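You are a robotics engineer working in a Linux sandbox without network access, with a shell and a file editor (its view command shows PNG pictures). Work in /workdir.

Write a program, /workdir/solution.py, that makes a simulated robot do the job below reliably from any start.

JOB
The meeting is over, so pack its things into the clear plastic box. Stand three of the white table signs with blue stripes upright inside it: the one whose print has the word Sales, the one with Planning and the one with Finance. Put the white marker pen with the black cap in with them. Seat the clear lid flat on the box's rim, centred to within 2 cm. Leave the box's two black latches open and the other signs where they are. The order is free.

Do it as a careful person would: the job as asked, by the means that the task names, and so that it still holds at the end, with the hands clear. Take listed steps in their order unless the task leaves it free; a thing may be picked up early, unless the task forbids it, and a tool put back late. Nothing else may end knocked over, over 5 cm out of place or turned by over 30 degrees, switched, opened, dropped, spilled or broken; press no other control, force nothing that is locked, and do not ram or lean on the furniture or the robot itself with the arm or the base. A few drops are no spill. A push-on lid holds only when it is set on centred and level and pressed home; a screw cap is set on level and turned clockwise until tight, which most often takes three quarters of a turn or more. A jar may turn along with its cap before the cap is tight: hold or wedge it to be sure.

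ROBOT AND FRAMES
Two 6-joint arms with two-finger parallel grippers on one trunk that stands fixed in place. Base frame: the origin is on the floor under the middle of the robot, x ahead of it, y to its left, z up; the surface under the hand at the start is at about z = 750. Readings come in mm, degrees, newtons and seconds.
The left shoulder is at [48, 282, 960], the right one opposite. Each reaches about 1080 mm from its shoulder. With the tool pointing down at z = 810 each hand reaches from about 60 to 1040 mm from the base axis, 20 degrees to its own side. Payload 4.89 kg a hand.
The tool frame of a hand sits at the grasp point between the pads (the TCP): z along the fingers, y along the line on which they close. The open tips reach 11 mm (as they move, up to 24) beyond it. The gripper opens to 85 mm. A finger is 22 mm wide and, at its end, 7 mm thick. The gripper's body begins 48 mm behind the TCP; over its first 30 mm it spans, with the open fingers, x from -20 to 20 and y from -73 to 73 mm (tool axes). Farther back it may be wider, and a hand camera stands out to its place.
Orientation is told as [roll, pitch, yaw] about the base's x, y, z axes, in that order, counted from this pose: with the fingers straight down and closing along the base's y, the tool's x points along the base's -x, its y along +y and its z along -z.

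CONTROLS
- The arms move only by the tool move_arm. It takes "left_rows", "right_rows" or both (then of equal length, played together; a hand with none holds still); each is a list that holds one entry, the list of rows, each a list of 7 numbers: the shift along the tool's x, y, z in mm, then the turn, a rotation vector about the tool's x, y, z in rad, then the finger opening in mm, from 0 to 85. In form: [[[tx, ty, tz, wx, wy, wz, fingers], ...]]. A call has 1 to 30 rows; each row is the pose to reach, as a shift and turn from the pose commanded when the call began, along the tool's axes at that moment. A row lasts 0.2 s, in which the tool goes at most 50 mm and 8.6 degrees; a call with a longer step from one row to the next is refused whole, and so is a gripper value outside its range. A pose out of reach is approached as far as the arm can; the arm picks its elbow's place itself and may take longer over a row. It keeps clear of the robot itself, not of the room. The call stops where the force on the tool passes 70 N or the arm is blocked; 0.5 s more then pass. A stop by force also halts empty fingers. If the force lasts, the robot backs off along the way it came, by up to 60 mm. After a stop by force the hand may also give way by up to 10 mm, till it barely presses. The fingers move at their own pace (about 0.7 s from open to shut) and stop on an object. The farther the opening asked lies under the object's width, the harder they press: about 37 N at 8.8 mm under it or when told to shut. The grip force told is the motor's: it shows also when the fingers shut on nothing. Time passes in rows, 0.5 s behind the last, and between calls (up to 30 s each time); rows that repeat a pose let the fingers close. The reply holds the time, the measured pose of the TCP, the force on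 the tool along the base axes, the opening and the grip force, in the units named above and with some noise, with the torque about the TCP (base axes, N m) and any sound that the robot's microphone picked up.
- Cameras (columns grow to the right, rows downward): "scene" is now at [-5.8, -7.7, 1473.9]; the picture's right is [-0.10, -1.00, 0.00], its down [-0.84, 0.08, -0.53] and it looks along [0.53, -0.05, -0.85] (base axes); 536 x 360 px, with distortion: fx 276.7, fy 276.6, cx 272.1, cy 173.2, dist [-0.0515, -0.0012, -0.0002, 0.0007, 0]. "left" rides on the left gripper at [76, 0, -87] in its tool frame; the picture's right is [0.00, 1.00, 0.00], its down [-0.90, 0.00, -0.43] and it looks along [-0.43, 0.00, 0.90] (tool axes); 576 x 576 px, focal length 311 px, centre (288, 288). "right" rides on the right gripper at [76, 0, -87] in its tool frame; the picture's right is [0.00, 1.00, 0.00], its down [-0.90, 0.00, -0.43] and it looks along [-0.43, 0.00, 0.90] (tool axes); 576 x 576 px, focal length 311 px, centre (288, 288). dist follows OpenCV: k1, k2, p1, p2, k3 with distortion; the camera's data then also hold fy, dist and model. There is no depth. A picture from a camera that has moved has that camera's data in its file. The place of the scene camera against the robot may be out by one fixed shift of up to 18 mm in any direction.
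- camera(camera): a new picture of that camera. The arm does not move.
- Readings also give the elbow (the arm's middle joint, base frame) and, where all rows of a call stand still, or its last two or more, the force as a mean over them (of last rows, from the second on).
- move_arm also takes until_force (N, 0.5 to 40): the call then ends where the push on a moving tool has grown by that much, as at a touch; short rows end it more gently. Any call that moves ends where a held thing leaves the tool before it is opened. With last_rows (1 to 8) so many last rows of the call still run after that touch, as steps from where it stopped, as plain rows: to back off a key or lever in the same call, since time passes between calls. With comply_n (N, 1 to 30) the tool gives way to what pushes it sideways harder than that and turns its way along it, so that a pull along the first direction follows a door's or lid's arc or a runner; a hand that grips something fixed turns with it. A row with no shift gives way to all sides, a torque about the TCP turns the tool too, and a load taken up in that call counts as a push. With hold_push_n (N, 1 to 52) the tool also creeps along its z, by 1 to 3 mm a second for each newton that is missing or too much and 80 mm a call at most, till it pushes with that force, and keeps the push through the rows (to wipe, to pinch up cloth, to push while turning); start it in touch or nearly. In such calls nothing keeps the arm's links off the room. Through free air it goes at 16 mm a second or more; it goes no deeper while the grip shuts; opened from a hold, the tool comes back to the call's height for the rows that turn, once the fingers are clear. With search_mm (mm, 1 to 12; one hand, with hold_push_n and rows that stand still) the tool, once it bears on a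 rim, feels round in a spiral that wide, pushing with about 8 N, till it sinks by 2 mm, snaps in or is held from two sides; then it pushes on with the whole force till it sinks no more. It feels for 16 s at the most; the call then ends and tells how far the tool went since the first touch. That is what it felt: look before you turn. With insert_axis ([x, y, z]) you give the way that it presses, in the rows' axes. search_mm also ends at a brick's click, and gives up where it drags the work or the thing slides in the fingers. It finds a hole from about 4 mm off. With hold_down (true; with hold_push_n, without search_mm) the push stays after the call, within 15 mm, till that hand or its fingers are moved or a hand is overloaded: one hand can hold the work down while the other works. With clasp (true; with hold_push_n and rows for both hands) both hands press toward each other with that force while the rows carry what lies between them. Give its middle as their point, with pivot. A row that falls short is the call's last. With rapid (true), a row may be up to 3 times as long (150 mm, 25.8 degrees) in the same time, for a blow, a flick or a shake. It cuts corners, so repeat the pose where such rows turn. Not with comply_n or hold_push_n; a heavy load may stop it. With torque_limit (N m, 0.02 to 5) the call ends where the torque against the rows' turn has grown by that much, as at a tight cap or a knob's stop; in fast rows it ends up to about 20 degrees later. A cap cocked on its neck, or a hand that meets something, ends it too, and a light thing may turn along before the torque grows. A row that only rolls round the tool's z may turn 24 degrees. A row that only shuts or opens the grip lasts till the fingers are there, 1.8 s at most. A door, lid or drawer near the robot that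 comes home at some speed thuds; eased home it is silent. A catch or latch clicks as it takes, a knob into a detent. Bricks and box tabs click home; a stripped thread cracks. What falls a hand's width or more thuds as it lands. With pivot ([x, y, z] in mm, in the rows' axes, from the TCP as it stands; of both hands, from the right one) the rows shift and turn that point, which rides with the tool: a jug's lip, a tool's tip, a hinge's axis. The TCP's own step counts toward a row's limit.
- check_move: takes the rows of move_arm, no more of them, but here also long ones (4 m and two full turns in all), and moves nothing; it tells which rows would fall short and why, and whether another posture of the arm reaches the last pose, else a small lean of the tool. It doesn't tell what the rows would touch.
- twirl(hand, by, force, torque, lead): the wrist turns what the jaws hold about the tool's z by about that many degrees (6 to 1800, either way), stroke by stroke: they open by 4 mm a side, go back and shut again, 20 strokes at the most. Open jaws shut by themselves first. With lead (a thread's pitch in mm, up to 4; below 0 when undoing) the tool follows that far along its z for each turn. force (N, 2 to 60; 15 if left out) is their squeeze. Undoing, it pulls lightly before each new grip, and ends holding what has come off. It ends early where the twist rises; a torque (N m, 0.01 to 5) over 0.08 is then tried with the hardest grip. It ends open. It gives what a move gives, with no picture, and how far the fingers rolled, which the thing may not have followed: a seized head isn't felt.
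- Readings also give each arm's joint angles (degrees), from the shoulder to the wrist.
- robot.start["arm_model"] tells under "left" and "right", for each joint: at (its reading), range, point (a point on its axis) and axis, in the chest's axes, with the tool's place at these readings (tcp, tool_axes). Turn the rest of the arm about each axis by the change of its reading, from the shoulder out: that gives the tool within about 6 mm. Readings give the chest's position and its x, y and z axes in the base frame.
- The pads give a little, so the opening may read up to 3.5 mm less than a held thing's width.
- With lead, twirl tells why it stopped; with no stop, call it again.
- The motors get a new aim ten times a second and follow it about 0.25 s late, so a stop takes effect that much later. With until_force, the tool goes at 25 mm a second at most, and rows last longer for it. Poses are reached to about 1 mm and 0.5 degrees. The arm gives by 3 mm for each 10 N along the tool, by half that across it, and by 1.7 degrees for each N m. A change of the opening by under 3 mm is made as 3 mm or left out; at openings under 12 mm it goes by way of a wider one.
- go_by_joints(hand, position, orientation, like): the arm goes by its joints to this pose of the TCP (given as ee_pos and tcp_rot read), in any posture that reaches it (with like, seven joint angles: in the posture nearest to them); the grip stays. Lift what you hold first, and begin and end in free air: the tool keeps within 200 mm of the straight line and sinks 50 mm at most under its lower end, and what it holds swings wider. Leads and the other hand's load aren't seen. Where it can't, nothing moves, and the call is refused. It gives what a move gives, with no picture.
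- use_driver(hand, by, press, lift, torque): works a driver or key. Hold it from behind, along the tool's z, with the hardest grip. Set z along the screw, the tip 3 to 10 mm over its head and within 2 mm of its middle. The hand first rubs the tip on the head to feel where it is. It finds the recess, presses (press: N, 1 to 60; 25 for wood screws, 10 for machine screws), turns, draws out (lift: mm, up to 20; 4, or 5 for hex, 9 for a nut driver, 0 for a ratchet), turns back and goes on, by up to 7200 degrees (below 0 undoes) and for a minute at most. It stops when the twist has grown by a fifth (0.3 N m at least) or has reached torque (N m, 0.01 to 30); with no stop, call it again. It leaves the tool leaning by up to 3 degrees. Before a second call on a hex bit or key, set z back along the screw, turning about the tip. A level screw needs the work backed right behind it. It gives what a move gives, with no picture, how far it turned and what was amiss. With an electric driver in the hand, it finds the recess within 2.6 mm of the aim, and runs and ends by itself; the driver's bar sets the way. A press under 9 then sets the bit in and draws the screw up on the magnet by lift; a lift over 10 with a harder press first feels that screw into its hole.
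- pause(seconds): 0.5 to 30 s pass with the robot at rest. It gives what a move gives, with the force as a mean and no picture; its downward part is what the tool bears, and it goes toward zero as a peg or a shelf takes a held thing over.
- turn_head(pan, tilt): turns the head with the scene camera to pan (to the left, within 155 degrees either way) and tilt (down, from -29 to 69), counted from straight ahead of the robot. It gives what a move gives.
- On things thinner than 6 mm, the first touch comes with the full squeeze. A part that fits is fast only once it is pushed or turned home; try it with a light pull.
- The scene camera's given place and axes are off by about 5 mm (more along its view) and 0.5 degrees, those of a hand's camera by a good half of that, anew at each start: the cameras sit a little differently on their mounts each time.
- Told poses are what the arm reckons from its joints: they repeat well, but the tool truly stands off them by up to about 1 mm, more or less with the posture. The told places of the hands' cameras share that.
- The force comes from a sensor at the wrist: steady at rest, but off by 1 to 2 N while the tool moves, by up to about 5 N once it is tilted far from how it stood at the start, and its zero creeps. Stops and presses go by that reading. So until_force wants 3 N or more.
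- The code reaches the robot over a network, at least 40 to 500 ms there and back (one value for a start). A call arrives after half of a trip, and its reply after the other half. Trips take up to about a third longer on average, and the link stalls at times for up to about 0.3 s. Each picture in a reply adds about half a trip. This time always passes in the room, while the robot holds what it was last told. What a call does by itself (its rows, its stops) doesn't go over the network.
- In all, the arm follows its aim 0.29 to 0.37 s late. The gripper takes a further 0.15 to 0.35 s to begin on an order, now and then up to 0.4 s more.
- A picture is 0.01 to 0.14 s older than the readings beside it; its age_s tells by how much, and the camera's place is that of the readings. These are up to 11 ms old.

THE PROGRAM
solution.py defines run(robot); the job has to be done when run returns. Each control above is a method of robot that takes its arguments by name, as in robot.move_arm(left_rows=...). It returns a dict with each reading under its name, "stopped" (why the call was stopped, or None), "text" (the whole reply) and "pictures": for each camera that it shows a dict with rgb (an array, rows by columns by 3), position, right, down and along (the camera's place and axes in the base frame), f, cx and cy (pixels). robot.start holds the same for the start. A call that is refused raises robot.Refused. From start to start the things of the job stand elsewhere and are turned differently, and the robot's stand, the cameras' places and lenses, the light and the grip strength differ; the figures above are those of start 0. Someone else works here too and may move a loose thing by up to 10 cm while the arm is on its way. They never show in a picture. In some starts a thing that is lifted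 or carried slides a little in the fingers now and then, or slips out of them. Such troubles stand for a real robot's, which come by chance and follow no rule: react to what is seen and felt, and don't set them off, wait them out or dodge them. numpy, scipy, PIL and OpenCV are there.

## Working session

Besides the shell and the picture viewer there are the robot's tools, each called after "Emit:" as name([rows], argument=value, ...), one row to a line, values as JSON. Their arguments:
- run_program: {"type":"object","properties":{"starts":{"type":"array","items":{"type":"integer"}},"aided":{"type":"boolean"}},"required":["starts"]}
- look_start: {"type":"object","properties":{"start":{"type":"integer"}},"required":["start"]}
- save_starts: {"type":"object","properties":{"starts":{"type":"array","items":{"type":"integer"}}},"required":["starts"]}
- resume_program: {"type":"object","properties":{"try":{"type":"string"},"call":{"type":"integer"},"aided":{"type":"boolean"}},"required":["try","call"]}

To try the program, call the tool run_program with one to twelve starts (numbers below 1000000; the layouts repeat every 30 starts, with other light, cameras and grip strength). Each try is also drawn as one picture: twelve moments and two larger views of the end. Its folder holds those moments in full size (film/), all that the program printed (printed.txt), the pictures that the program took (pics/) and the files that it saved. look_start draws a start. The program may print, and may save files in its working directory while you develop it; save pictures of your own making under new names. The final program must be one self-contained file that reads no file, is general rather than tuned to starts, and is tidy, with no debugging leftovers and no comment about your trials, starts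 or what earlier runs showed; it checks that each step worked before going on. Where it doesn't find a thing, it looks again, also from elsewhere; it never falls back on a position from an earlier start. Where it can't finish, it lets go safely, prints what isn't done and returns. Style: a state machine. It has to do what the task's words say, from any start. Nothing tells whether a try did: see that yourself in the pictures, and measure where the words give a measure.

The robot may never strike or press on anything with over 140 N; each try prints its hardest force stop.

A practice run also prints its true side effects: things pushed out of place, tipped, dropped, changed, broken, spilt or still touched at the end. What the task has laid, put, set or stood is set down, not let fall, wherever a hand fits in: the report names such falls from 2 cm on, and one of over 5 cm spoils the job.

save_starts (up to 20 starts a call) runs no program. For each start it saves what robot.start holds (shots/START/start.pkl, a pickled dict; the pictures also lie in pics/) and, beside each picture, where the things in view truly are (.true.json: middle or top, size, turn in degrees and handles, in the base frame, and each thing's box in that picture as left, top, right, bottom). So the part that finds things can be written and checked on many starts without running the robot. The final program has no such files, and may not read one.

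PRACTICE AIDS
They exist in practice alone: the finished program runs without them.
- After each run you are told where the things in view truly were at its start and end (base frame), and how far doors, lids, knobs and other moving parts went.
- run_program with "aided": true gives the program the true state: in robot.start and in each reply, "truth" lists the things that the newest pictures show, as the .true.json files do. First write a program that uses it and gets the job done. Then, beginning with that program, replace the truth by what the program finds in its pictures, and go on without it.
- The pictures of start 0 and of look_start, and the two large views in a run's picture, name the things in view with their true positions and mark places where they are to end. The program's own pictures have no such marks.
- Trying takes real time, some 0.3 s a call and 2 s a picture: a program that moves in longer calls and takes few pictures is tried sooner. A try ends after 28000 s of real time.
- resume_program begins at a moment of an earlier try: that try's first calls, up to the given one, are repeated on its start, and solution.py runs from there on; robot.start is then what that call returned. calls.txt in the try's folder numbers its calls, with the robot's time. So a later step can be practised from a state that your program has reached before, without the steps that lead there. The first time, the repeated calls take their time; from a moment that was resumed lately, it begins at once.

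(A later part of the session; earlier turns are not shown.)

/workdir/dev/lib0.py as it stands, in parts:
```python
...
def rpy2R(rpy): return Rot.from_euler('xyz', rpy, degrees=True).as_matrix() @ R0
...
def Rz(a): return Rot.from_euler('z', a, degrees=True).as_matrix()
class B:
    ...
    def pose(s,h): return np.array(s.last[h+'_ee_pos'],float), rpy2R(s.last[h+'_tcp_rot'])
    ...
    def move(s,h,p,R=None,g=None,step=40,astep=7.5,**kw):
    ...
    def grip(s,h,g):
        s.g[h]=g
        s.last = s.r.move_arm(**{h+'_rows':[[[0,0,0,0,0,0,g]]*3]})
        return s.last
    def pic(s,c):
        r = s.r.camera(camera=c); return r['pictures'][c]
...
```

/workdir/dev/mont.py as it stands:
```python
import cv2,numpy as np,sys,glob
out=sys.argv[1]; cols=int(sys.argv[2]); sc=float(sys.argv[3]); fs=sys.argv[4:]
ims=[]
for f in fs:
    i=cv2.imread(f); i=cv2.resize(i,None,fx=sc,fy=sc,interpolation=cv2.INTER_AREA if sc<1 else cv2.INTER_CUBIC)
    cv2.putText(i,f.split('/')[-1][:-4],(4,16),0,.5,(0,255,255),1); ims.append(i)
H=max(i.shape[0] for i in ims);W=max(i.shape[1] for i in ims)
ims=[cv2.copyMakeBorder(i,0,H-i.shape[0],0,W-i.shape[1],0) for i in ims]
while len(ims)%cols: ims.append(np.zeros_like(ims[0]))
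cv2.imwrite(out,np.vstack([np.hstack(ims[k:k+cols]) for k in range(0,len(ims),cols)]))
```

```bash
cd /workdir; cut -c1-190 runs/005_start0/printed.txt; ls runs/005_start0/pics | grep png
```

```text
shut 4.1 [554.3, -382.9, 800.3] [-0.3, 0.1, 8.0] F [-0.3, 0.3, 0.7] T [-0.03, -0.03, 0.0] w 0.0 30.2 None
probe -175 9.6 [554.6, -383.5, 773.9] [0.1, 0.0, 8.0] F [-0.3, 0.2, 1.5] T [-0.04, -0.01, 0.01] w 0.0 29.5 stopped in row 18 (right hand): the force on the tool changed by as much as was ask
probe -156 14.1 [552.1, -364.3, 789.8] [0.1, -0.1, 8.0] F [-0.4, -0.2, 1.7] T [0.04, -0.11, 0.0] w 0.0 29.9 stopped in row 7 (right hand): the force on the tool changed by as much as was ask
probe -148 18.5 [550.6, -356.8, 790.3] [0.1, 0.3, 8.0] F [0.1, 0.0, 1.8] T [0.02, 0.0, 0.01] w 0.0 27.2 stopped in row 7 (right hand): the force on the tool changed by as much as was asked; 
probe -140 23.0 [549.2, -348.5, 790.0] [0.0, -0.2, 8.0] F [-0.3, -0.2, 1.5] T [0.02, -0.06, 0.0] w 0.0 26.9 stopped in row 7 (right hand): the force on the tool changed by as much as was ask
probe -132 27.6 [548.7, -340.4, 790.0] [0.0, -0.1, 8.0] F [0.1, -0.3, 1.5] T [0.04, -0.03, 0.01] w 0.0 26.7 stopped in row 8 (right hand): the force on the tool changed by as much as was ask
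probe -124 32.1 [547.3, -332.9, 790.0] [-0.3, 0.4, 8.0] F [-0.3, 0.5, 1.6] T [-0.08, -0.07, 0.02] w 0.0 30.1 stopped in row 7 (right hand): the force on the tool changed by as much as was as
probe -116 37.3 [546.5, -324.9, 784.0] [0.0, -0.1, 8.0] F [-0.7, 0.1, 1.4] T [-0.01, -0.06, 0.01] w 0.0 29.3 stopped in row 11 (right hand): the force on the tool changed by as much as was a
probe -108 43.2 [544.8, -317.1, 779.9] [0.0, -0.2, 8.0] F [0.2, 0.2, 1.7] T [-0.01, -0.03, 0.0] w 0.0 27.2 stopped in row 14 (right hand): the force on the tool changed by as much as was ask
probe -90 49.0 [542.6, -299.0, 780.1] [0.0, -0.2, 8.0] F [-0.2, -0.1, 1.5] T [0.01, -0.07, 0.01] w 0.0 27.3 stopped in row 14 (right hand): the force on the tool changed by as much as was as
probe -50 55.1 [537.1, -259.5, 779.8] [0.1, -0.1, 8.0] F [-0.8, -0.1, 1.8] T [0.03, -0.11, 0.01] w 0.0 27.2 stopped in row 14 (right hand): the force on the tool changed by as much as was as
probe 0 61.0 [530.2, -210.2, 780.1] [0.0, 0.2, 8.1] F [0.0, 0.1, 1.8] T [-0.01, -0.05, 0.01] w 0.0 27.2 stopped in row 14 (right hand): the force on the tool changed by as much as was asked;
down 70.2 [548.5, -343.5, 774.9] [0.2, -0.2, 7.7] F [-0.3, -0.1, 1.8] T [0.04, -0.04, 0.01] w 60.0 0.3 stopped in row 20 (right hand): the force on the tool changed by as much as was asked; 
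time_s: 70.2
left_ee_pos: [502.5, 247.9, 1152.7]
left_tcp_rot: [-0.1, 0.0, -0.1]
left_ft_force: [0.3, -0.8, -0.4]
left_torque: [0.11, 0.05, 0.01]
left_gripper_width: 85.2
left_gripper_force: 0.0
left_joint angles: [4.8, -4.9, 0.0, 93.3, 88.3, 89.9, 4.8]
left_elbow: [23.0, 415.9, 1383.0]
right_ee_pos: [548.5, -343.5, 774.9]
right_tcp_rot: [0.2, -0.2, 7.7]
right_ft_force: [-0.3, -0.1, 1.8]
right_torque: [0.04, -0.04, 0.01]
right_gripper_width: 60.0
right_gripper_force: 0.3
right_joint angles: [-6.9, 23.4, 0.0, 124.8, 148.4, 89.8, -14.6]
right_elbow: [229.0, -433.0, 1350.0]
right joints allow a turn about the tool's z of: [190.0, -160.0]
chest position: [-0.0, -0.0, 959.8]
chest axes: [[1.0, 0.0, 0.0], [0.0, 1.0, 0.0], [0.0, 0.0, 1.0]]
head pan, tilt: [-5.5, 57.8]
stopped in row 20 (right hand): the force on the tool changed by as much as was asked; the commanded pose now lies on the row's line, as far along as the tool got
up 71.3 [548.6, -343.2, 777.9] [-0.4, -0.1, 8.2] F [-0.3, 0.1, 0.8] T [0.0, -0.03, -0.01] w 59.5 0.1 None
grip 74.1 [548.8, -343.2, 778.0] [-0.3, 0.2, 8.2] F [-0.3, 0.2, 1.1] T [-0.01, -0.04, -0.01] w 44.9 0.0 None
grip 76.0 [549.0, -343.5, 779.2] [-0.2, 0.2, 8.2] F [-0.9, -0.4, 3.5] T [0.05, -0.1, 0.0] w 34.8 0.2 None
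grip 78.0 [548.6, -343.6, 779.8] [-0.2, 0.1, 8.2] F [-1.6, 0.0, 6.0] T [-0.02, 0.04, -0.06] w 29.3 36.7 None
lift 81.2 [548.5, -343.7, 788.2] [-0.1, 0.1, 8.3] F [-0.1, -0.2, -0.5] T [0.02, 0.11, -0.03] w 28.8 37.1 None
[{'name': 'clear box lid', 'centre': [529.0, -207.0, 762.0], 'size': [395.0, 305.0, 16.0], 'yaw': 8.0, 'tilt': 2, 'foot_top_z': [750.0, 774.0]}, {'name': 'earbud case lid', 'centre': [845.0,
lift 84.8 [548.4, -343.2, 798.0] [0.0, -0.1, 7.8] F [-0.5, 0.1, -1.1] T [-0.23, -0.09, -0.01] w 28.3 36.8 None
[{'name': 'clear box lid', 'centre': [530.0, -206.0, 767.0], 'size': [395.0, 305.0, 16.0], 'yaw': 8.0, 'tilt': 3, 'foot_top_z': [750.0, 785.0]}, {'name': 'earbud case lid', 'centre': [845.0,
lift 88.4 [548.2, -343.2, 807.4] [-0.1, -0.1, 7.8] F [0.0, 0.1, -1.2] T [-0.24, -0.02, -0.02] w 28.3 36.9 None
[{'name': 'clear box lid', 'centre': [530.0, -207.0, 773.0], 'size': [395.0, 305.0, 16.0], 'yaw': 8.0, 'tilt': 5, 'foot_top_z': [752.0, 794.0]}, {'name': 'earbud case lid', 'centre': [845.0,
lift 92.2 [548.8, -343.8, 817.7] [0.3, 0.1, 8.3] F [-0.8, 0.0, -1.1] T [-0.23, -0.13, -0.02] w 28.3 36.8 None
[{'name': 'clear box lid', 'centre': [529.0, -207.0, 784.0], 'size': [395.0, 305.0, 16.0], 'yaw': 8.0, 'tilt': 4, 'foot_top_z': [764.0, 804.0]}, {'name': 'earbud case lid', 'centre': [845.0,
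lift 95.8 [548.9, -344.0, 827.5] [-0.1, 0.2, 7.8] F [-0.4, -0.3, -1.1] T [-0.19, -0.09, -0.02] w 28.3 36.8 None
[{'name': 'clear box lid', 'centre': [531.0, -207.0, 793.0], 'size': [395.0, 305.0, 16.0], 'yaw': 8.0, 'tilt': 5, 'foot_top_z': [772.0, 814.0]}, {'name': 'earbud case lid', 'centre': [845.0,
lift 99.4 [549.0, -343.6, 837.5] [0.0, 0.0, 7.8] F [-0.3, 0.2, -0.6] T [-0.26, -0.06, -0.01] w 28.3 37.1 None
[{'name': 'clear box lid', 'centre': [531.0, -207.0, 803.0], 'size': [395.0, 305.0, 16.0], 'yaw': 8.0, 'tilt': 5, 'foot_top_z': [782.0, 824.0]}, {'name': 'earbud case lid', 'centre': [845.0,
down 105.3 [548.2, -343.3, 782.0] [1.1, -0.4, 8.2] F [-0.7, -0.6, 1.6] T [0.24, -0.39, -0.01] w 28.3 36.7 stopped in row 22 (right hand): the force on the tool changed by as much as was aske
000_left.png
000_right.png
000_scene.png
052_right.png
057_right.png
061_scene.png
062_right.png
065_scene.png
066_right.png
069_scene.png
070_right.png
073_scene.png
074_right.png
077_scene.png
078_right.png
081_scene.png
082_right.png
```

View /workdir/runs/005_start0/film.png

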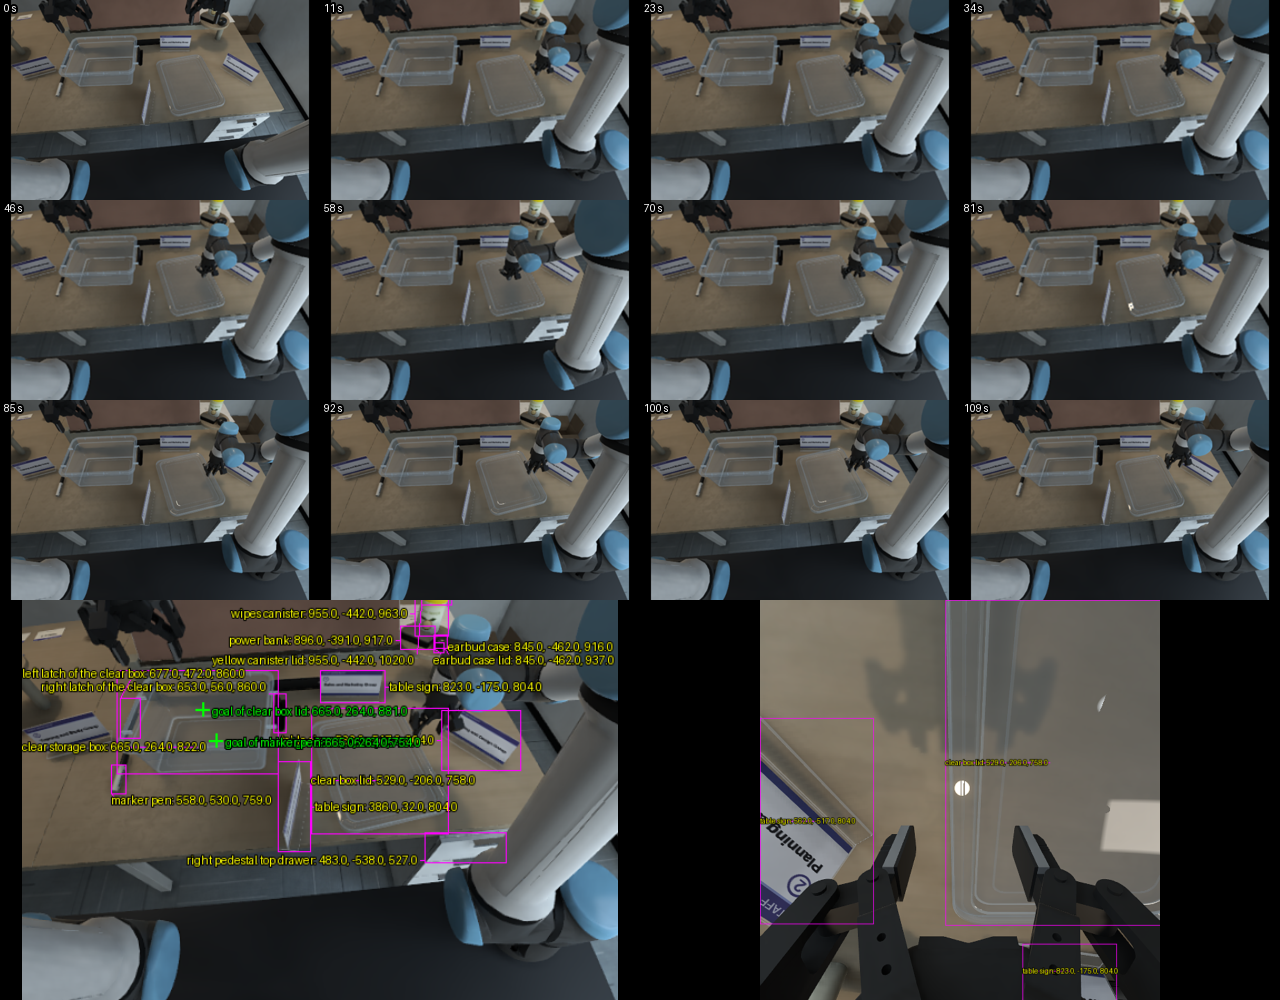

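Emit:
run_program(starts=[0], aided=true)

```text
start 0: the program ran to its end; ended at 192 s after 104 calls; force stops 4, the hardest at 100 N; side effects: storage box was pushed out of place; picture: runs/006_start0/film.png
truly, at the start (base frame, mm): table sign middle [823.0, -175.0, 804.0], turned 85.0 degrees; storage box top [665.0, 264.0, 754.0], turned -93.0 degrees; table sign middle [562.0, -517.0, 804.0], turned 40.0 degrees; table sign middle [386.0, 32.0, 804.0], turned 167.0 degrees; marker pen middle [558.0, 530.0, 759.0], turned -90.0 degrees; clear box lid middle [530.0, -210.0, 758.0], turned 8.0 degrees; rim of the clear storage box top [665.0, 264.0, 881.0], turned -93.0 degrees; clear storage box middle [665.0, 264.0, 822.0], turned -93.0 degrees; right latch of the clear box middle [653.0, 56.0, 860.0], turned to 158.0 degrees (shut 0.0, open 158.0); left latch of the clear box middle [677.0, 472.0, 860.0], turned to 158.0 degrees (shut 0.0, open 158.0)
truly, at the end (base frame, mm): table sign middle [823.0, -175.0, 804.0], turned 85.0 degrees; storage box top [724.0, 255.0, 754.0], turned -93.0 degrees; table sign middle [562.0, -517.0, 804.0], turned 40.0 degrees; table sign middle [386.0, 32.0, 804.0], turned 167.0 degrees; marker pen middle [558.0, 530.0, 759.0], turned -90.0 degrees; clear box lid middle [530.0, -210.0, 758.0], turned 8.0 degrees; rim of the clear storage box top [724.0, 255.0, 881.0], turned -93.0 degrees; clear storage box middle [724.0, 255.0, 822.0], turned -93.0 degrees; left latch of the clear box middle [734.0, 463.0, 860.0], turned to 158.0 degrees (shut 0.0, open 158.0); right latch of the clear box middle [713.0, 47.0, 860.0], turned to 158.0 degrees (shut 0.0, open 158.0); earbud case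 lid middle [845.0, -462.0, 937.0], turned to -0.0 degrees (shut 0.0, open 100.0); black marker pen cap middle [611.0, 530.0, 760.0], turned -90.0 degrees
truly, parts that move: right latch of the clear box turns from 0 (shut) to 158 (open) degrees: 158 at the start, 158 to 158 on the way, 158 at the end; left latch of the clear box turns from 0 (shut) to 158 (open) degrees: 158 at the start, 158 to 158 on the way, 158 at the end; earbud case lid turns from 0 (shut) to 100 (open) degrees: -0 at the start, -0 to -0 on the way, -0 at the end; right cable flap turns from 0 (shut) to 100 (open) degrees: -0 at the start, -0 to -0 on the way, -0 at the end
 [-0.1, -0.2, 86.8] F [-0.4, -0.1, 0.7] T [-0.03, -0.02, 0.0] w 0.0 29.4 stopped in row 3 (le
rim -118 86.5 [548.5, 290.3, 913.2] [-0.2, -0.1, 86.9] F [-1.2, -0.9, 1.5] T [0.08, -0.11, 0.0] w 0.0 29.6 stopped in row 3 (le
STOP left stopped in row 3 (left hand): the force on the tool passed its limit at 70 N (the readings are from after the stop); the commanded pose is now the measured one
STOP left stopped in row 3 (left hand): the force on the tool passed its limit at 76 N (the readings are from after the stop); the commanded pose is now the measured one
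floor 91.8 [579.2, 268.8, 914.4] [3.4, 1.0, 86.7] F [-7.0, 0.0, 3.3] T [0.09, 0.2, 0.07] w 0.0 26.3 stopped in row 2 (le
STOP left stopped in row 3 (left hand): the force on the tool passed its limit at 79 N (the readings are from after the stop); the commanded pose is now the measured one
STOP left stopped in row 4 (left hand): the force on the tool passed its limit at 100 N (the readings are from after the stop); the commanded pose is now the measured one
end 0 185 96.0 [577.6, 286.2, 919.5] [7.4, 2.8, 73.8] F [-3.7, 2.3, 13.3] T [0.26, 0.16, 0.02] w 0.0 29.8 stopped in row 2 (le
end 0 196 103.3 [676.0, 459.6, 912.7] [-0.1, -0.1, -3.4] F [-0.2, 0.5, 0.8] T [-0.09, -0.01, 0.0] w 0.0 29.8 stopped in row 11 (l
end 0 204 109.6 [677.0, 468.0, 902.8] [-0.1, -0.1, -3.4] F [0.1, 0.0, 1.1] T [0.02, 0.05, 0.01] w 0.0 30.1 stopped in row 16 (l
end 0 212 116.8 [676.9, 476.1, 894.1] [-0.1, -0.1, -3.5] F [0.3, -0.2, 0.2] T [0.03, 0.04, -0.01] w 0.0 29.9 stopped in row 21 (l
end 0 220 125.5 [678.1, 483.8, 879.5] [-0.2, -0.1, -3.5] F [0.4, 0.0, 1.3] T [-0.01, 0.03, 0.01] w 0.0 29.8 stopped in row 28 (l
end 0 226 135.2 [678.5, 489.7, 873.9] [0.3, -0.2, -3.4] F [-0.1, 0.0, 0.6] T [-0.01, -0.01, 0.01] w 0.0 29.8 stopped in row 30 (l
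end 0 232 146.8 [678.6, 495.9, 859.5] [-0.1, 0.2, -3.0] F [-0.1, -0.5, 0.0] T [0.07, -0.03, 0.01] w 0.0 30.1 None
end -64 206 156.2 [613.1, 473.6, 876.3] [-0.1, 0.1, -3.4] F [-0.1, 0.4, 1.0] T [0.0, 0.02, 0.01] w 0.0 29.4 stopped in row 30 (l
end -100 200 163.7 [576.5, 469.6, 889.9] [-0.1, 0.2, -3.4] F [-0.1, -0.1, 0.3] T [0.02, -0.02, 0.01] w 0.0 29.4 None
end -100 204 171.1 [576.9, 474.2, 890.0] [0.4, 0.1, -3.4] F [0.1, -0.5, 0.2] T [0.07, 0.01, 0.01] w 0.0 29.6 None
end -100 172 178.7 [575.3, 441.8, 889.4] [0.0, -0.1, -3.6] F [0.2, -0.6, 0.7] T [0.09, 0.03, 0.0] w 0.0 29.4 None
end -100 168 186.3 [574.6, 437.3, 890.4] [-0.3, 0.0, -3.5] F [0.2, -0.4, 0.4] T [0.06, 0.04, 0.0] w 0.0 29.8 None
```

```bash
cd /workdir; cut -c1-170 runs/006_start0/printed.txt | head -24; P=runs/006_start0/pics; F=($(ls $P/*.png | tail -n +4)); echo ${F[@]}; python3 dev/mont.py viz/a.png 3 1 ${F[@]:0:6}; python3 dev/mont.py viz/b.png 3 1 ${F[@]:6:4} ${F[@]:11:2}
```

```text
[ 479.736       -60.15852451 1209.87120488] [-6.36110936e-15 -5.45777913e+01  9.00000000e+01]
look 5.4 [480.3, -60.1, 1210.2] [0.2, -54.5, 89.7] F [1.1, -3.0, 2.1] T [0.05, 0.07, 0.09] w 85.2 0.0 None
pose 8.1 [499.5, 150.5, 1080.0] [-0.1, 0.0, -0.1] F [0.4, 0.4, -0.3] T [-0.06, 0.07, 0.01] w 85.2 0.0 None
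pose 13.7 [499.9, 149.5, 1079.6] [0.1, 0.0, 90.2] F [0.1, -0.8, 0.4] T [0.12, 0.02, 0.01] w 85.2 0.1 None
pose 17.4 [499.9, 149.6, 1080.9] [0.1, 0.0, 90.2] F [0.1, -0.8, 0.2] T [0.11, 0.02, 0.0] w 30.5 0.1 None
pose 21.2 [500.0, 150.8, 1079.8] [-0.4, 0.1, 89.7] F [0.0, -0.4, -0.7] T [0.06, -0.01, 0.0] w 0.0 26.6 None
pose 28.9 [500.0, 149.7, 1079.7] [-0.2, 0.1, -89.6] F [0.4, -0.7, -0.7] T [0.09, 0.06, 0.0] w 30.0 0.0 None
pose 34.2 [500.1, 149.6, 1079.7] [0.1, -0.1, -0.2] F [-0.2, 0.1, -0.1] T [0.0, -0.03, 0.0] w 30.0 0.0 None
rim -160 57.5 [506.9, 293.2, 909.1] [0.1, -0.3, 87.0] F [0.4, -0.6, -0.3] T [0.08, 0.05, 0.01] w 0.0 29.5 stopped in row 5 (le
rim -156 61.0 [509.9, 293.1, 912.0] [-0.4, 0.2, 86.5] F [-0.4, -0.6, -0.2] T [0.09, -0.07, 0.01] w 0.0 29.8 stopped in row 2 (le
rim -152 64.7 [514.5, 292.7, 912.9] [0.1, 0.1, 86.5] F [-0.3, -0.8, 0.5] T [0.1, -0.07, 0.0] w 0.0 29.5 stopped in row 3 (le
rim -148 68.3 [517.5, 292.0, 913.2] [0.1, 0.1, 87.0] F [-0.2, -0.1, 1.1] T [-0.01, -0.05, -0.01] w 0.0 29.7 stopped in row 3 (le
rim -140 71.9 [526.6, 292.0, 913.3] [0.1, -0.1, 86.6] F [0.3, 0.0, 0.5] T [0.01, 0.0, 0.01] w 0.0 29.5 stopped in row 3 (le
rim -130 75.6 [535.4, 291.3, 913.3] [-0.1, -0.2, 86.4] F [-0.1, -0.1, 1.1] T [-0.04, -0.01, 0.0] w 0.0 29.6 stopped in row 3 (le
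rim -126 79.2 [539.4, 291.5, 913.4] [0.4, 0.3, 86.8] F [-0.3, -0.3, 0.4] T [0.05, -0.04, 0.0] w 0.0 29.2 stopped in row 3 (le
rim -122 82.9 [543.3, 291.0, 913.2] [-0.1, -0.2, 86.8] F [-0.4, -0.1, 0.7] T [-0.03, -0.02, 0.0] w 0.0 29.4 stopped in row 3 (le
rim -118 86.5 [548.5, 290.3, 913.2] [-0.2, -0.1, 86.9] F [-1.2, -0.9, 1.5] T [0.08, -0.11, 0.0] w 0.0 29.6 stopped in row 3 (le
STOP left stopped in row 3 (left hand): the force on the tool passed its limit at 70 N (the readings are from after the stop); the commanded pose is now the measured one
STOP left stopped in row 3 (left hand): the force on the tool passed its limit at 76 N (the readings are from after the stop); the commanded pose is now the measured one
floor 91.8 [579.2, 268.8, 914.4] [3.4, 1.0, 86.7] F [-7.0, 0.0, 3.3] T [0.09, 0.2, 0.07] w 0.0 26.3 stopped in row 2 (le
STOP left stopped in row 3 (left hand): the force on the tool passed its limit at 79 N (the readings are from after the stop); the commanded pose is now the measured one
STOP left stopped in row 4 (left hand): the force on the tool passed its limit at 100 N (the readings are from after the stop); the commanded pose is now the measured one
end 0 185 96.0 [577.6, 286.2, 919.5] [7.4, 2.8, 73.8] F [-3.7, 2.3, 13.3] T [0.26, 0.16, 0.02] w 0.0 29.8 stopped in row 2 (le
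end 0 196 103.3 [676.0, 459.6, 912.7] [-0.1, -0.1, -3.4] F [-0.2, 0.5, 0.8] T [-0.09, -0.01, 0.0] w 0.0 29.8 stopped in row 11 (l
runs/006_start0/pics/006_right.png runs/006_start0/pics/010_right.png runs/006_start0/pics/014_right.png runs/006_start0/pics/017_right.png runs/006_start0/pics/021_right.png runs/006_start0/pics/025_right.png runs/006_start0/pics/029_right.png runs/006_start0/pics/031_right.png runs/006_start0/pics/034_right.png runs/006_start0/pics/036_right.png runs/006_start0/pics/077_left.png runs/006_start0/pics/128_left.png runs/006_start0/pics/130_left.png
```

View /workdir/viz/a.png

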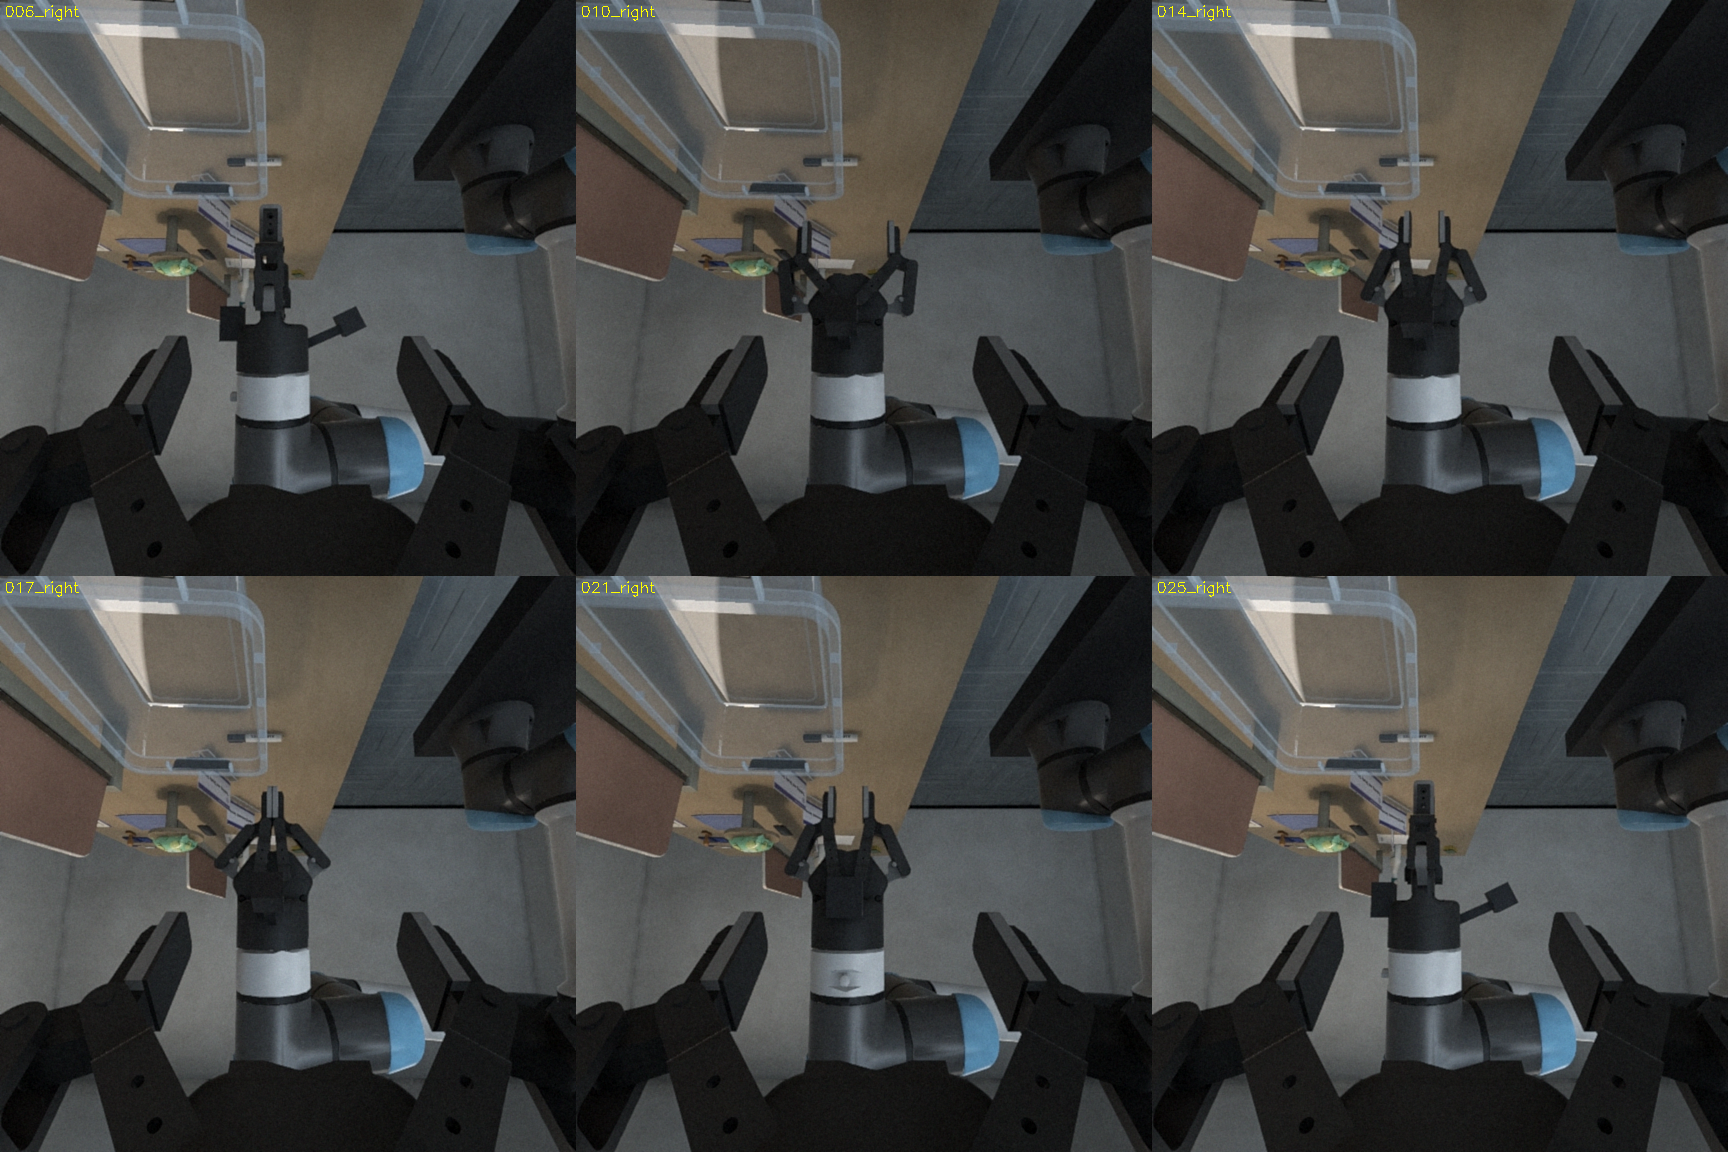

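View /workdir/viz/b.png

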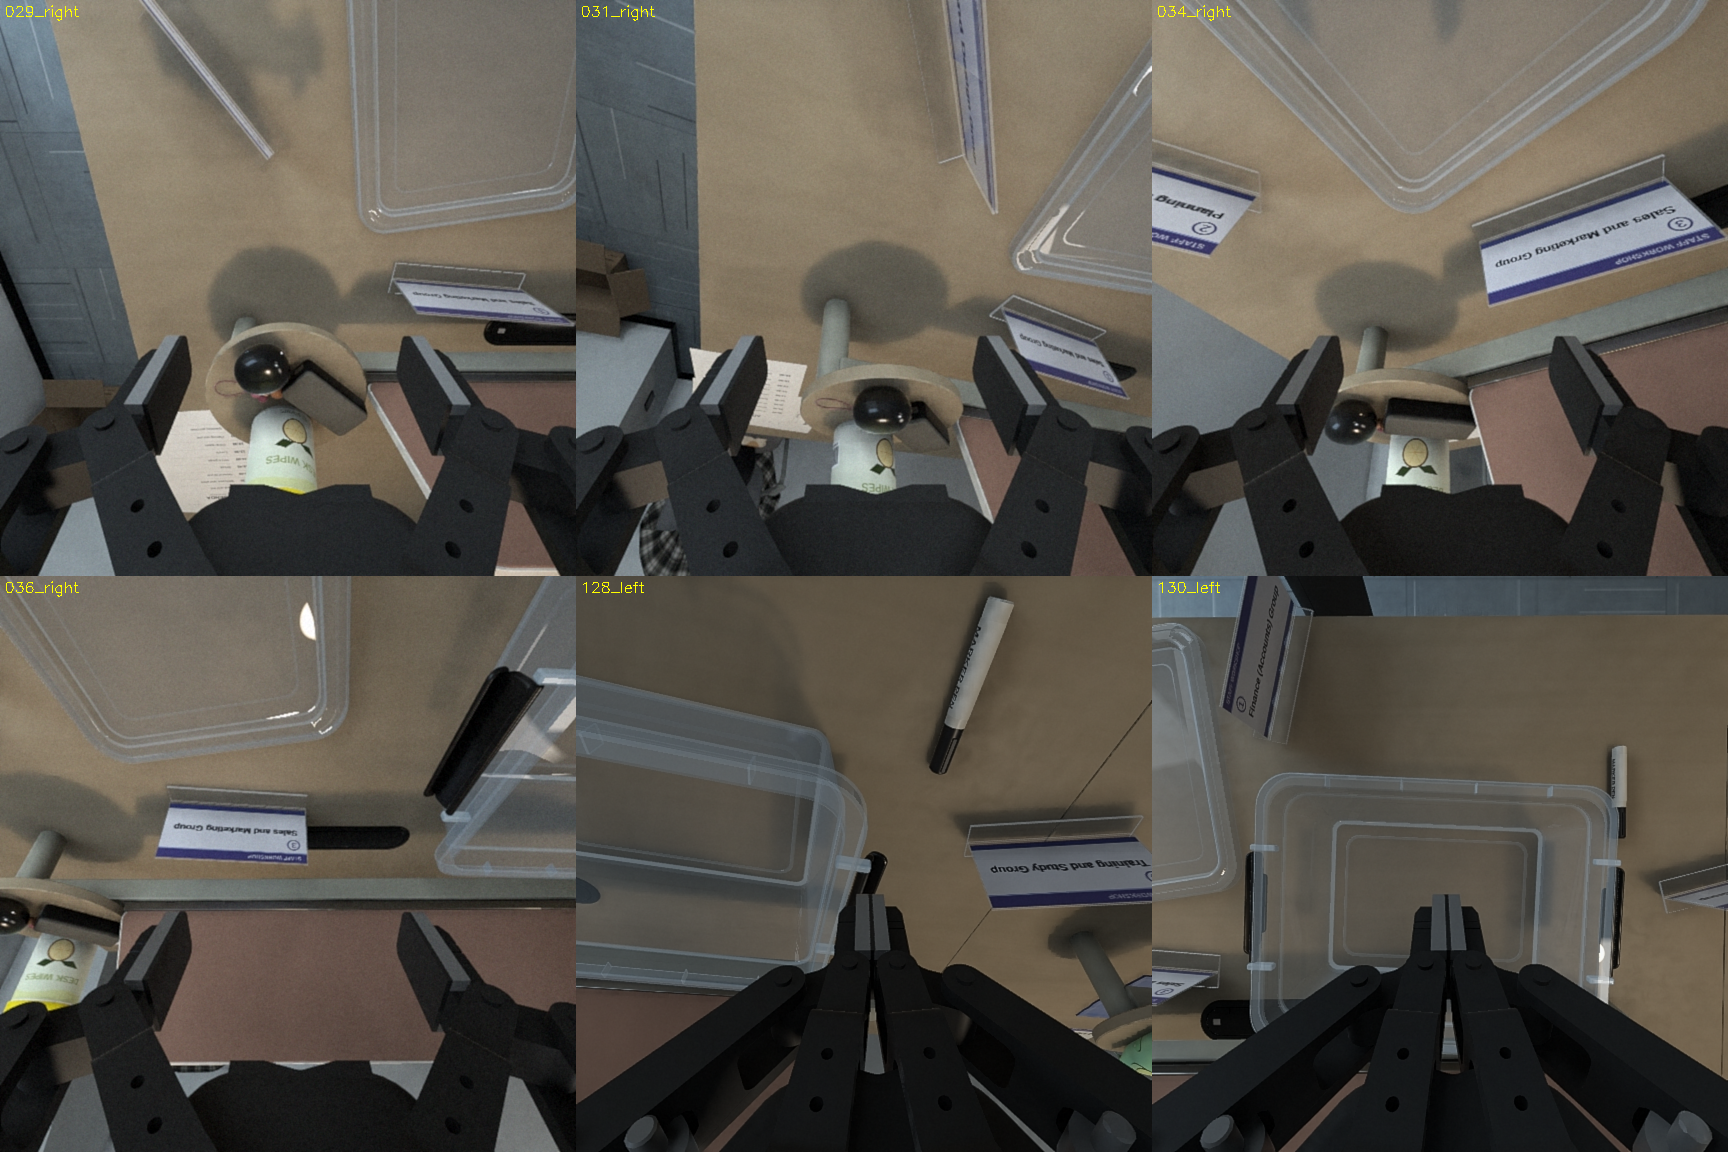

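```bash
cd /workdir; cat > dev/vis0.py <<'E'
import numpy as np, cv2, json
def load(path):
    d=json.load(open(path[:-4]+'.json')); d={k:(np.array(v,float) if isinstance(v,list) else v) for k,v in d.items()}
    d['rgb']=cv2.imread(path)[:,:,::-1].copy(); return d
def project(c,P):
    q=(P-c['position'])@np.array([c['right'],c['down'],c['along']]).T
    z=np.maximum(q[...,2],1e-3); x=q[...,0]/z; y=q[...,1]/z
    if 'dist' in c:
        k1,k2,p1,p2,k3=c['dist']; r2=x*x+y*y; k=1+k1*r2+k2*r2*r2+k3*r2**3
        x,y=x*k+2*p1*x*y+p2*(r2+2*x*x), y*k+p1*(r2+2*y*y)+2*p2*x*y
    return np.stack([c['f']*x+c['cx'],c.get('fy',c['f'])*y+c['cy']],-1)
def rect(c,o,ex,ey,xr,yr,s,img=None,off=-0.5):
    X,Y=np.meshgrid(np.arange(xr[0],xr[1],1/s),np.arange(yr[0],yr[1],1/s))
    P=np.array(o)+X[...,None]*ex+Y[...,None]*ey
    uv=(project(c,P)+off).astype(np.float32)
    return cv2.remap(c['rgb'] if img is None else img,uv[...,0],uv[...,1],cv2.INTER_CUBIC)
def grid(im,xr,yr,s,step=20):
    im=np.ascontiguousarray(im)
    for x in range(int(np.ceil(xr[0]/step))*step,int(xr[1]),step):
        u=int((x-xr[0])*s); cv2.line(im,(u,0),(u,8),(255,255,0),1); cv2.putText(im,str(x),(u-10,20),0,.35,(255,255,0),1)
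    for y in range(int(np.ceil(yr[0]/step))*step,int(yr[1]),step):
        v=int((y-yr[0])*s); cv2.line(im,(0,v),(8,v),(255,255,0),1); cv2.putText(im,str(y),(10,v+4),0,.35,(255,255,0),1)
    return im
def save(n,im): cv2.imwrite(n,np.ascontiguousarray(im[:,:,::-1]))
def dirs(a): a=np.radians(a); return np.array([np.cos(a),np.sin(a),0]),np.array([-np.sin(a),np.cos(a),0])
E
python3 - <<'E'
import sys; sys.path.insert(0,'dev')
from vis0 import *
c=load('runs/004_start0/pics/030_left.png'); ex,ey=dirs(86.8)
a=grid(np.clip(rect(c,[665,264,889],ex,ey,(-235,235),(-170,170),2)*1.8,0,255).astype(np.uint8),(-235,235),(-170,170),2)
b=grid(np.clip(rect(c,[665,264,752],ex,ey,(-235,235),(-170,170),2)*1.8,0,255).astype(np.uint8),(-235,235),(-170,170),2)
c=load('runs/004_start0/pics/006_right.png'); ex,ey=dirs(8)
d=grid(np.clip(rect(c,[530,-210,760],ex,ey,(-235,235),(-170,170),2)*1.4,0,255).astype(np.uint8),(-235,235),(-170,170),2)
c=load('runs/004_start0/pics/021_left.png'); ex,ey=dirs(167)
e=grid(np.clip(rect(c,[386,32,750],-ex,np.array([0,0,-1.]),(-117.5,117.5),(-140,30),4)*2.4,0,255).astype(np.uint8),(-117.5,117.5),(-140,30),4,10)
save('viz/a.png',np.vstack([np.hstack([a,b]),np.hstack([d,e])]))
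E
```

```text
(no output)
```

View /workdir/viz/a.png

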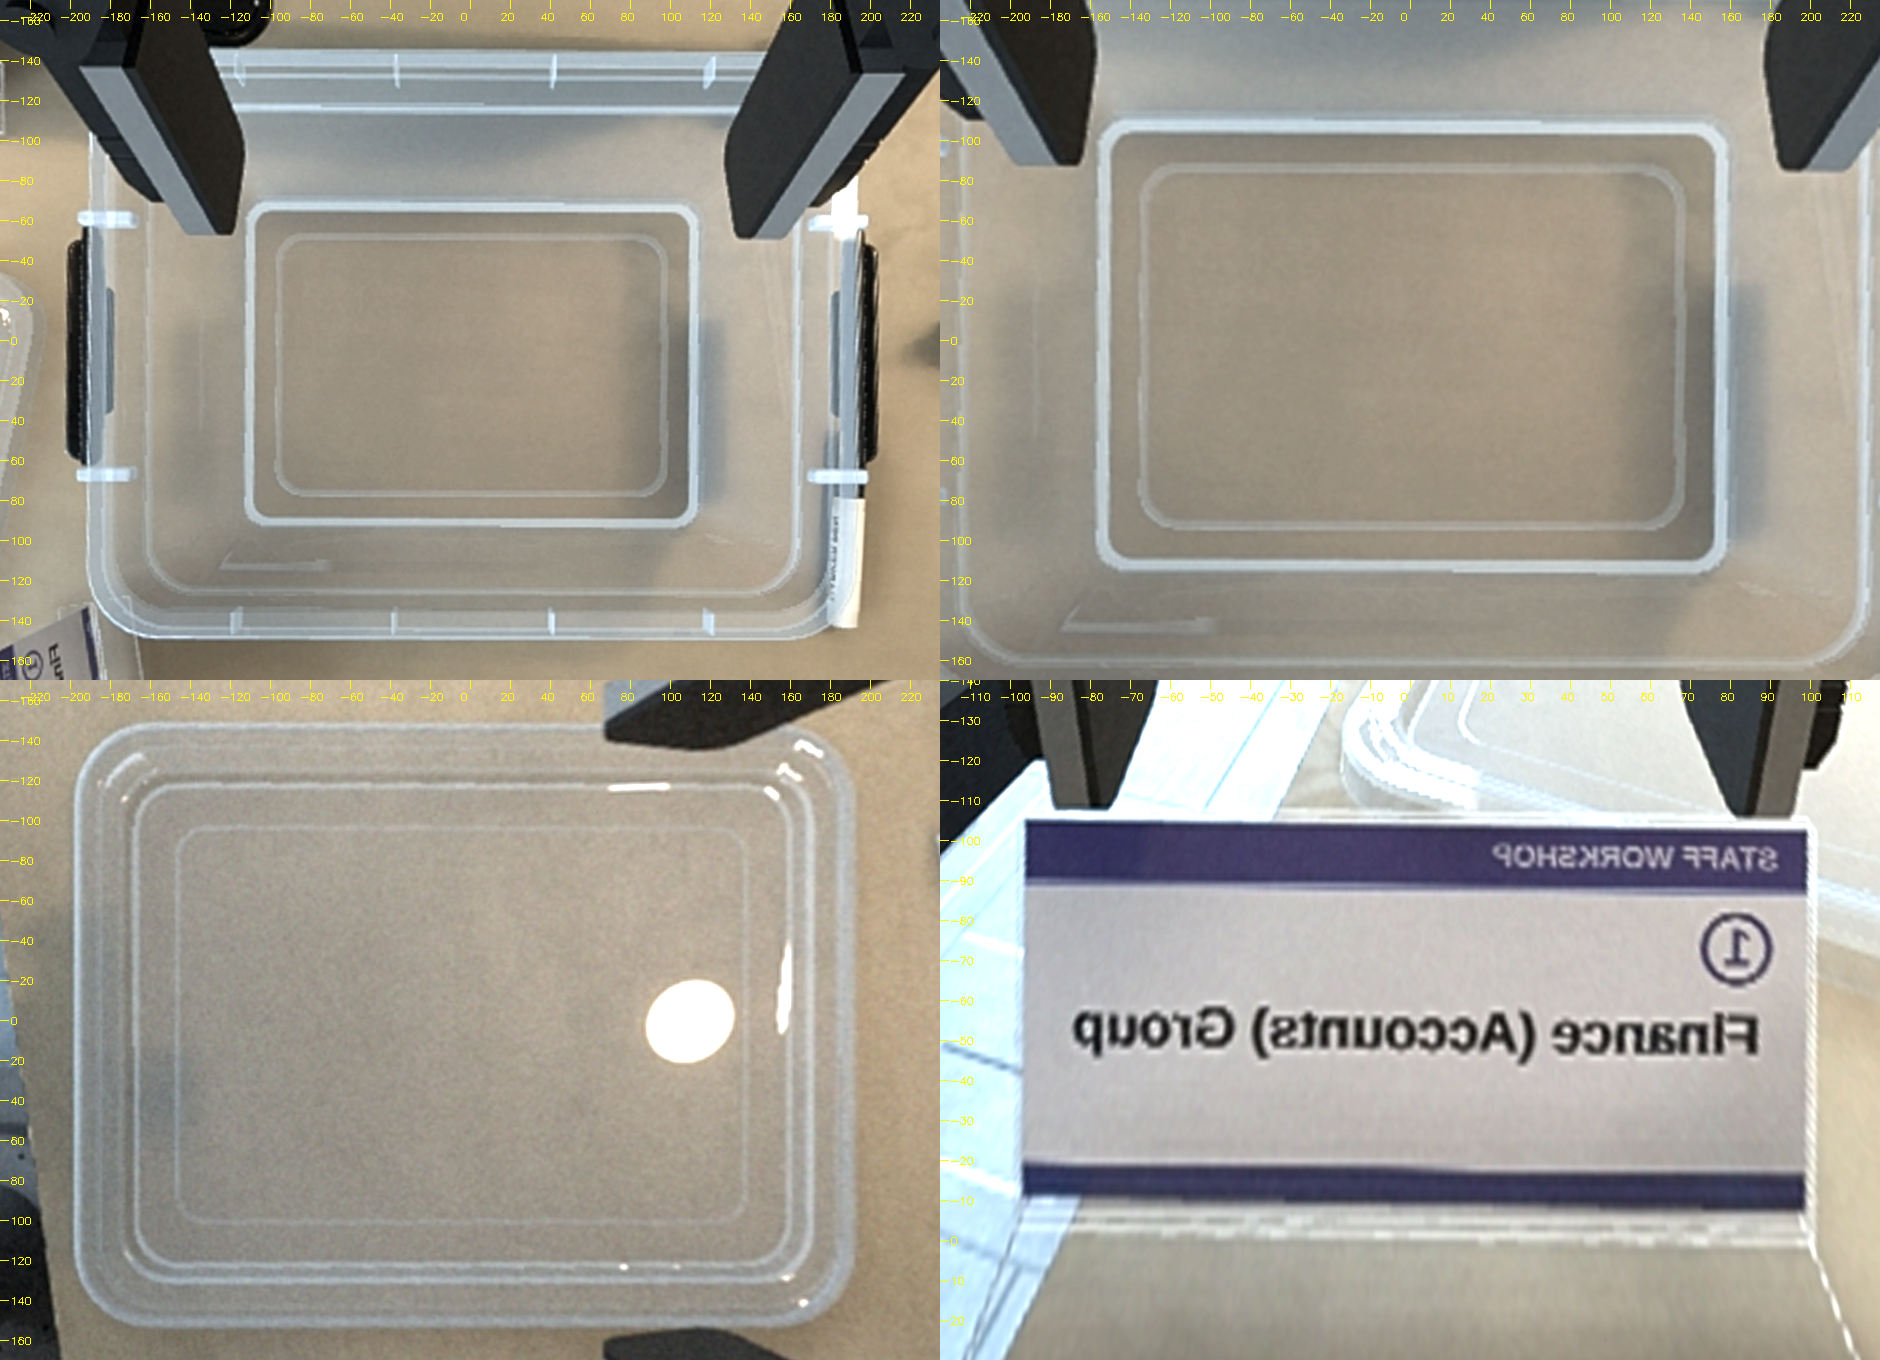

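```bash
cd /workdir; cat > dev/e4.py <<'E'
def st(b,h,tag):
    r=b.last; print(tag, r['time_s'], r[h+'_ee_pos'], r[h+'_tcp_rot'], 'F',r[h+'_ft_force'],'T',r[h+'_torque'],'w',r[h+'_gripper_width'],r[h+'_gripper_force'],str(r['stopped'])[:20])
def tr(robot,pic='scene'):
    T=robot.camera(camera=pic)['truth']; o={}
    for t in T:
        if t['name'] in('clear box lid','clear storage box'): print('   ',t['name'],t['centre'],t['yaw'],t['tilt'],t['foot_top_z']); o[t['name']]=t
    return o
def run(robot):
    b=B(robot); h='right'
    b.move('left',np.array([450,550,1150.]),rpy2R([0,0,-30]))
    L=np.array([530,-210,0.]); Rl=Rz(8); R=rpy2R([0,0,8])
    P=lambda u,v,z: L+Rl@[u,v,0]+[0,0,z]
    b.move(h,P(0,138,830),R,g=50); b.move(h,P(0,138,790),R); b.move(h,P(0,138,781),R,step=3)
    b.grip(h,0); st(b,h,'grip')
    b.move(h,P(0,138,980),R,step=15); st(b,h,'up'); tr(robot)
    X=np.array([665,264,0.]); yaw=86.7; Rb=Rz(yaw); Q=lambda u,v,z: X+Rb@[u,v,0]+[0,0,z]
    b.move(h,Q(0,138,980),rpy2R([0,0,yaw]),step=20,astep=4); st(b,h,'over'); tr(robot)
    b.move(h,Q(0,138,950),rpy2R([-4.5,0,yaw]),step=10,astep=2); st(b,h,'level'); tr(robot); b.pic(h)
    for du,dv in [(0,0),(3,0),(6,0),(10,0),(0,3),(0,6),(0,-3),(0,-6),(0,-12)]:
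        print('offset',du,dv)
        b.move(h,Q(du,138+dv,935),rpy2R([-4.5,0,yaw]),step=10,astep=2); tr(robot)
        b.move(h,Q(du,138+dv,925),rpy2R([0,0,yaw]),step=3,astep=1.5); st(b,h,'near')
        b.move(h,Q(du,138+dv,895),step=1.5,until_force=5); st(b,h,'touch'); tr(robot)
        b.grip(h,50); o=tr(robot)
        if (du,dv) in [(0,0),(6,0),(0,6)]:
            p0,R0_=b.pose(h); b.move(h,p0+[0,0,90]); b.pic(h); b.pic('left'); b.move(h,p0+[0,0,5],R0_)
        c=np.array(o['clear box lid']['centre']); X=np.array(o['clear storage box']['centre'])*[1,1,0]
        b.move(h,c+Rb@[0,138,23],rpy2R([0,0,yaw]),step=3)
        b.grip(h,0); st(b,h,'regrip')
        b.move(h,b.pose(h)[0]+[0,0,50],step=8)
    b.move(h,Q(0,138,925),rpy2R([0,0,yaw]),step=3,astep=1.5)
    b.move(h,Q(0,138,895),step=1.5,until_force=5); b.grip(h,50); b.move(h,b.pose(h)[0]+[0,0,100]); tr(robot)
E
cat dev/lib0.py dev/e4.py > solution.py
```

```text
(no output)
```

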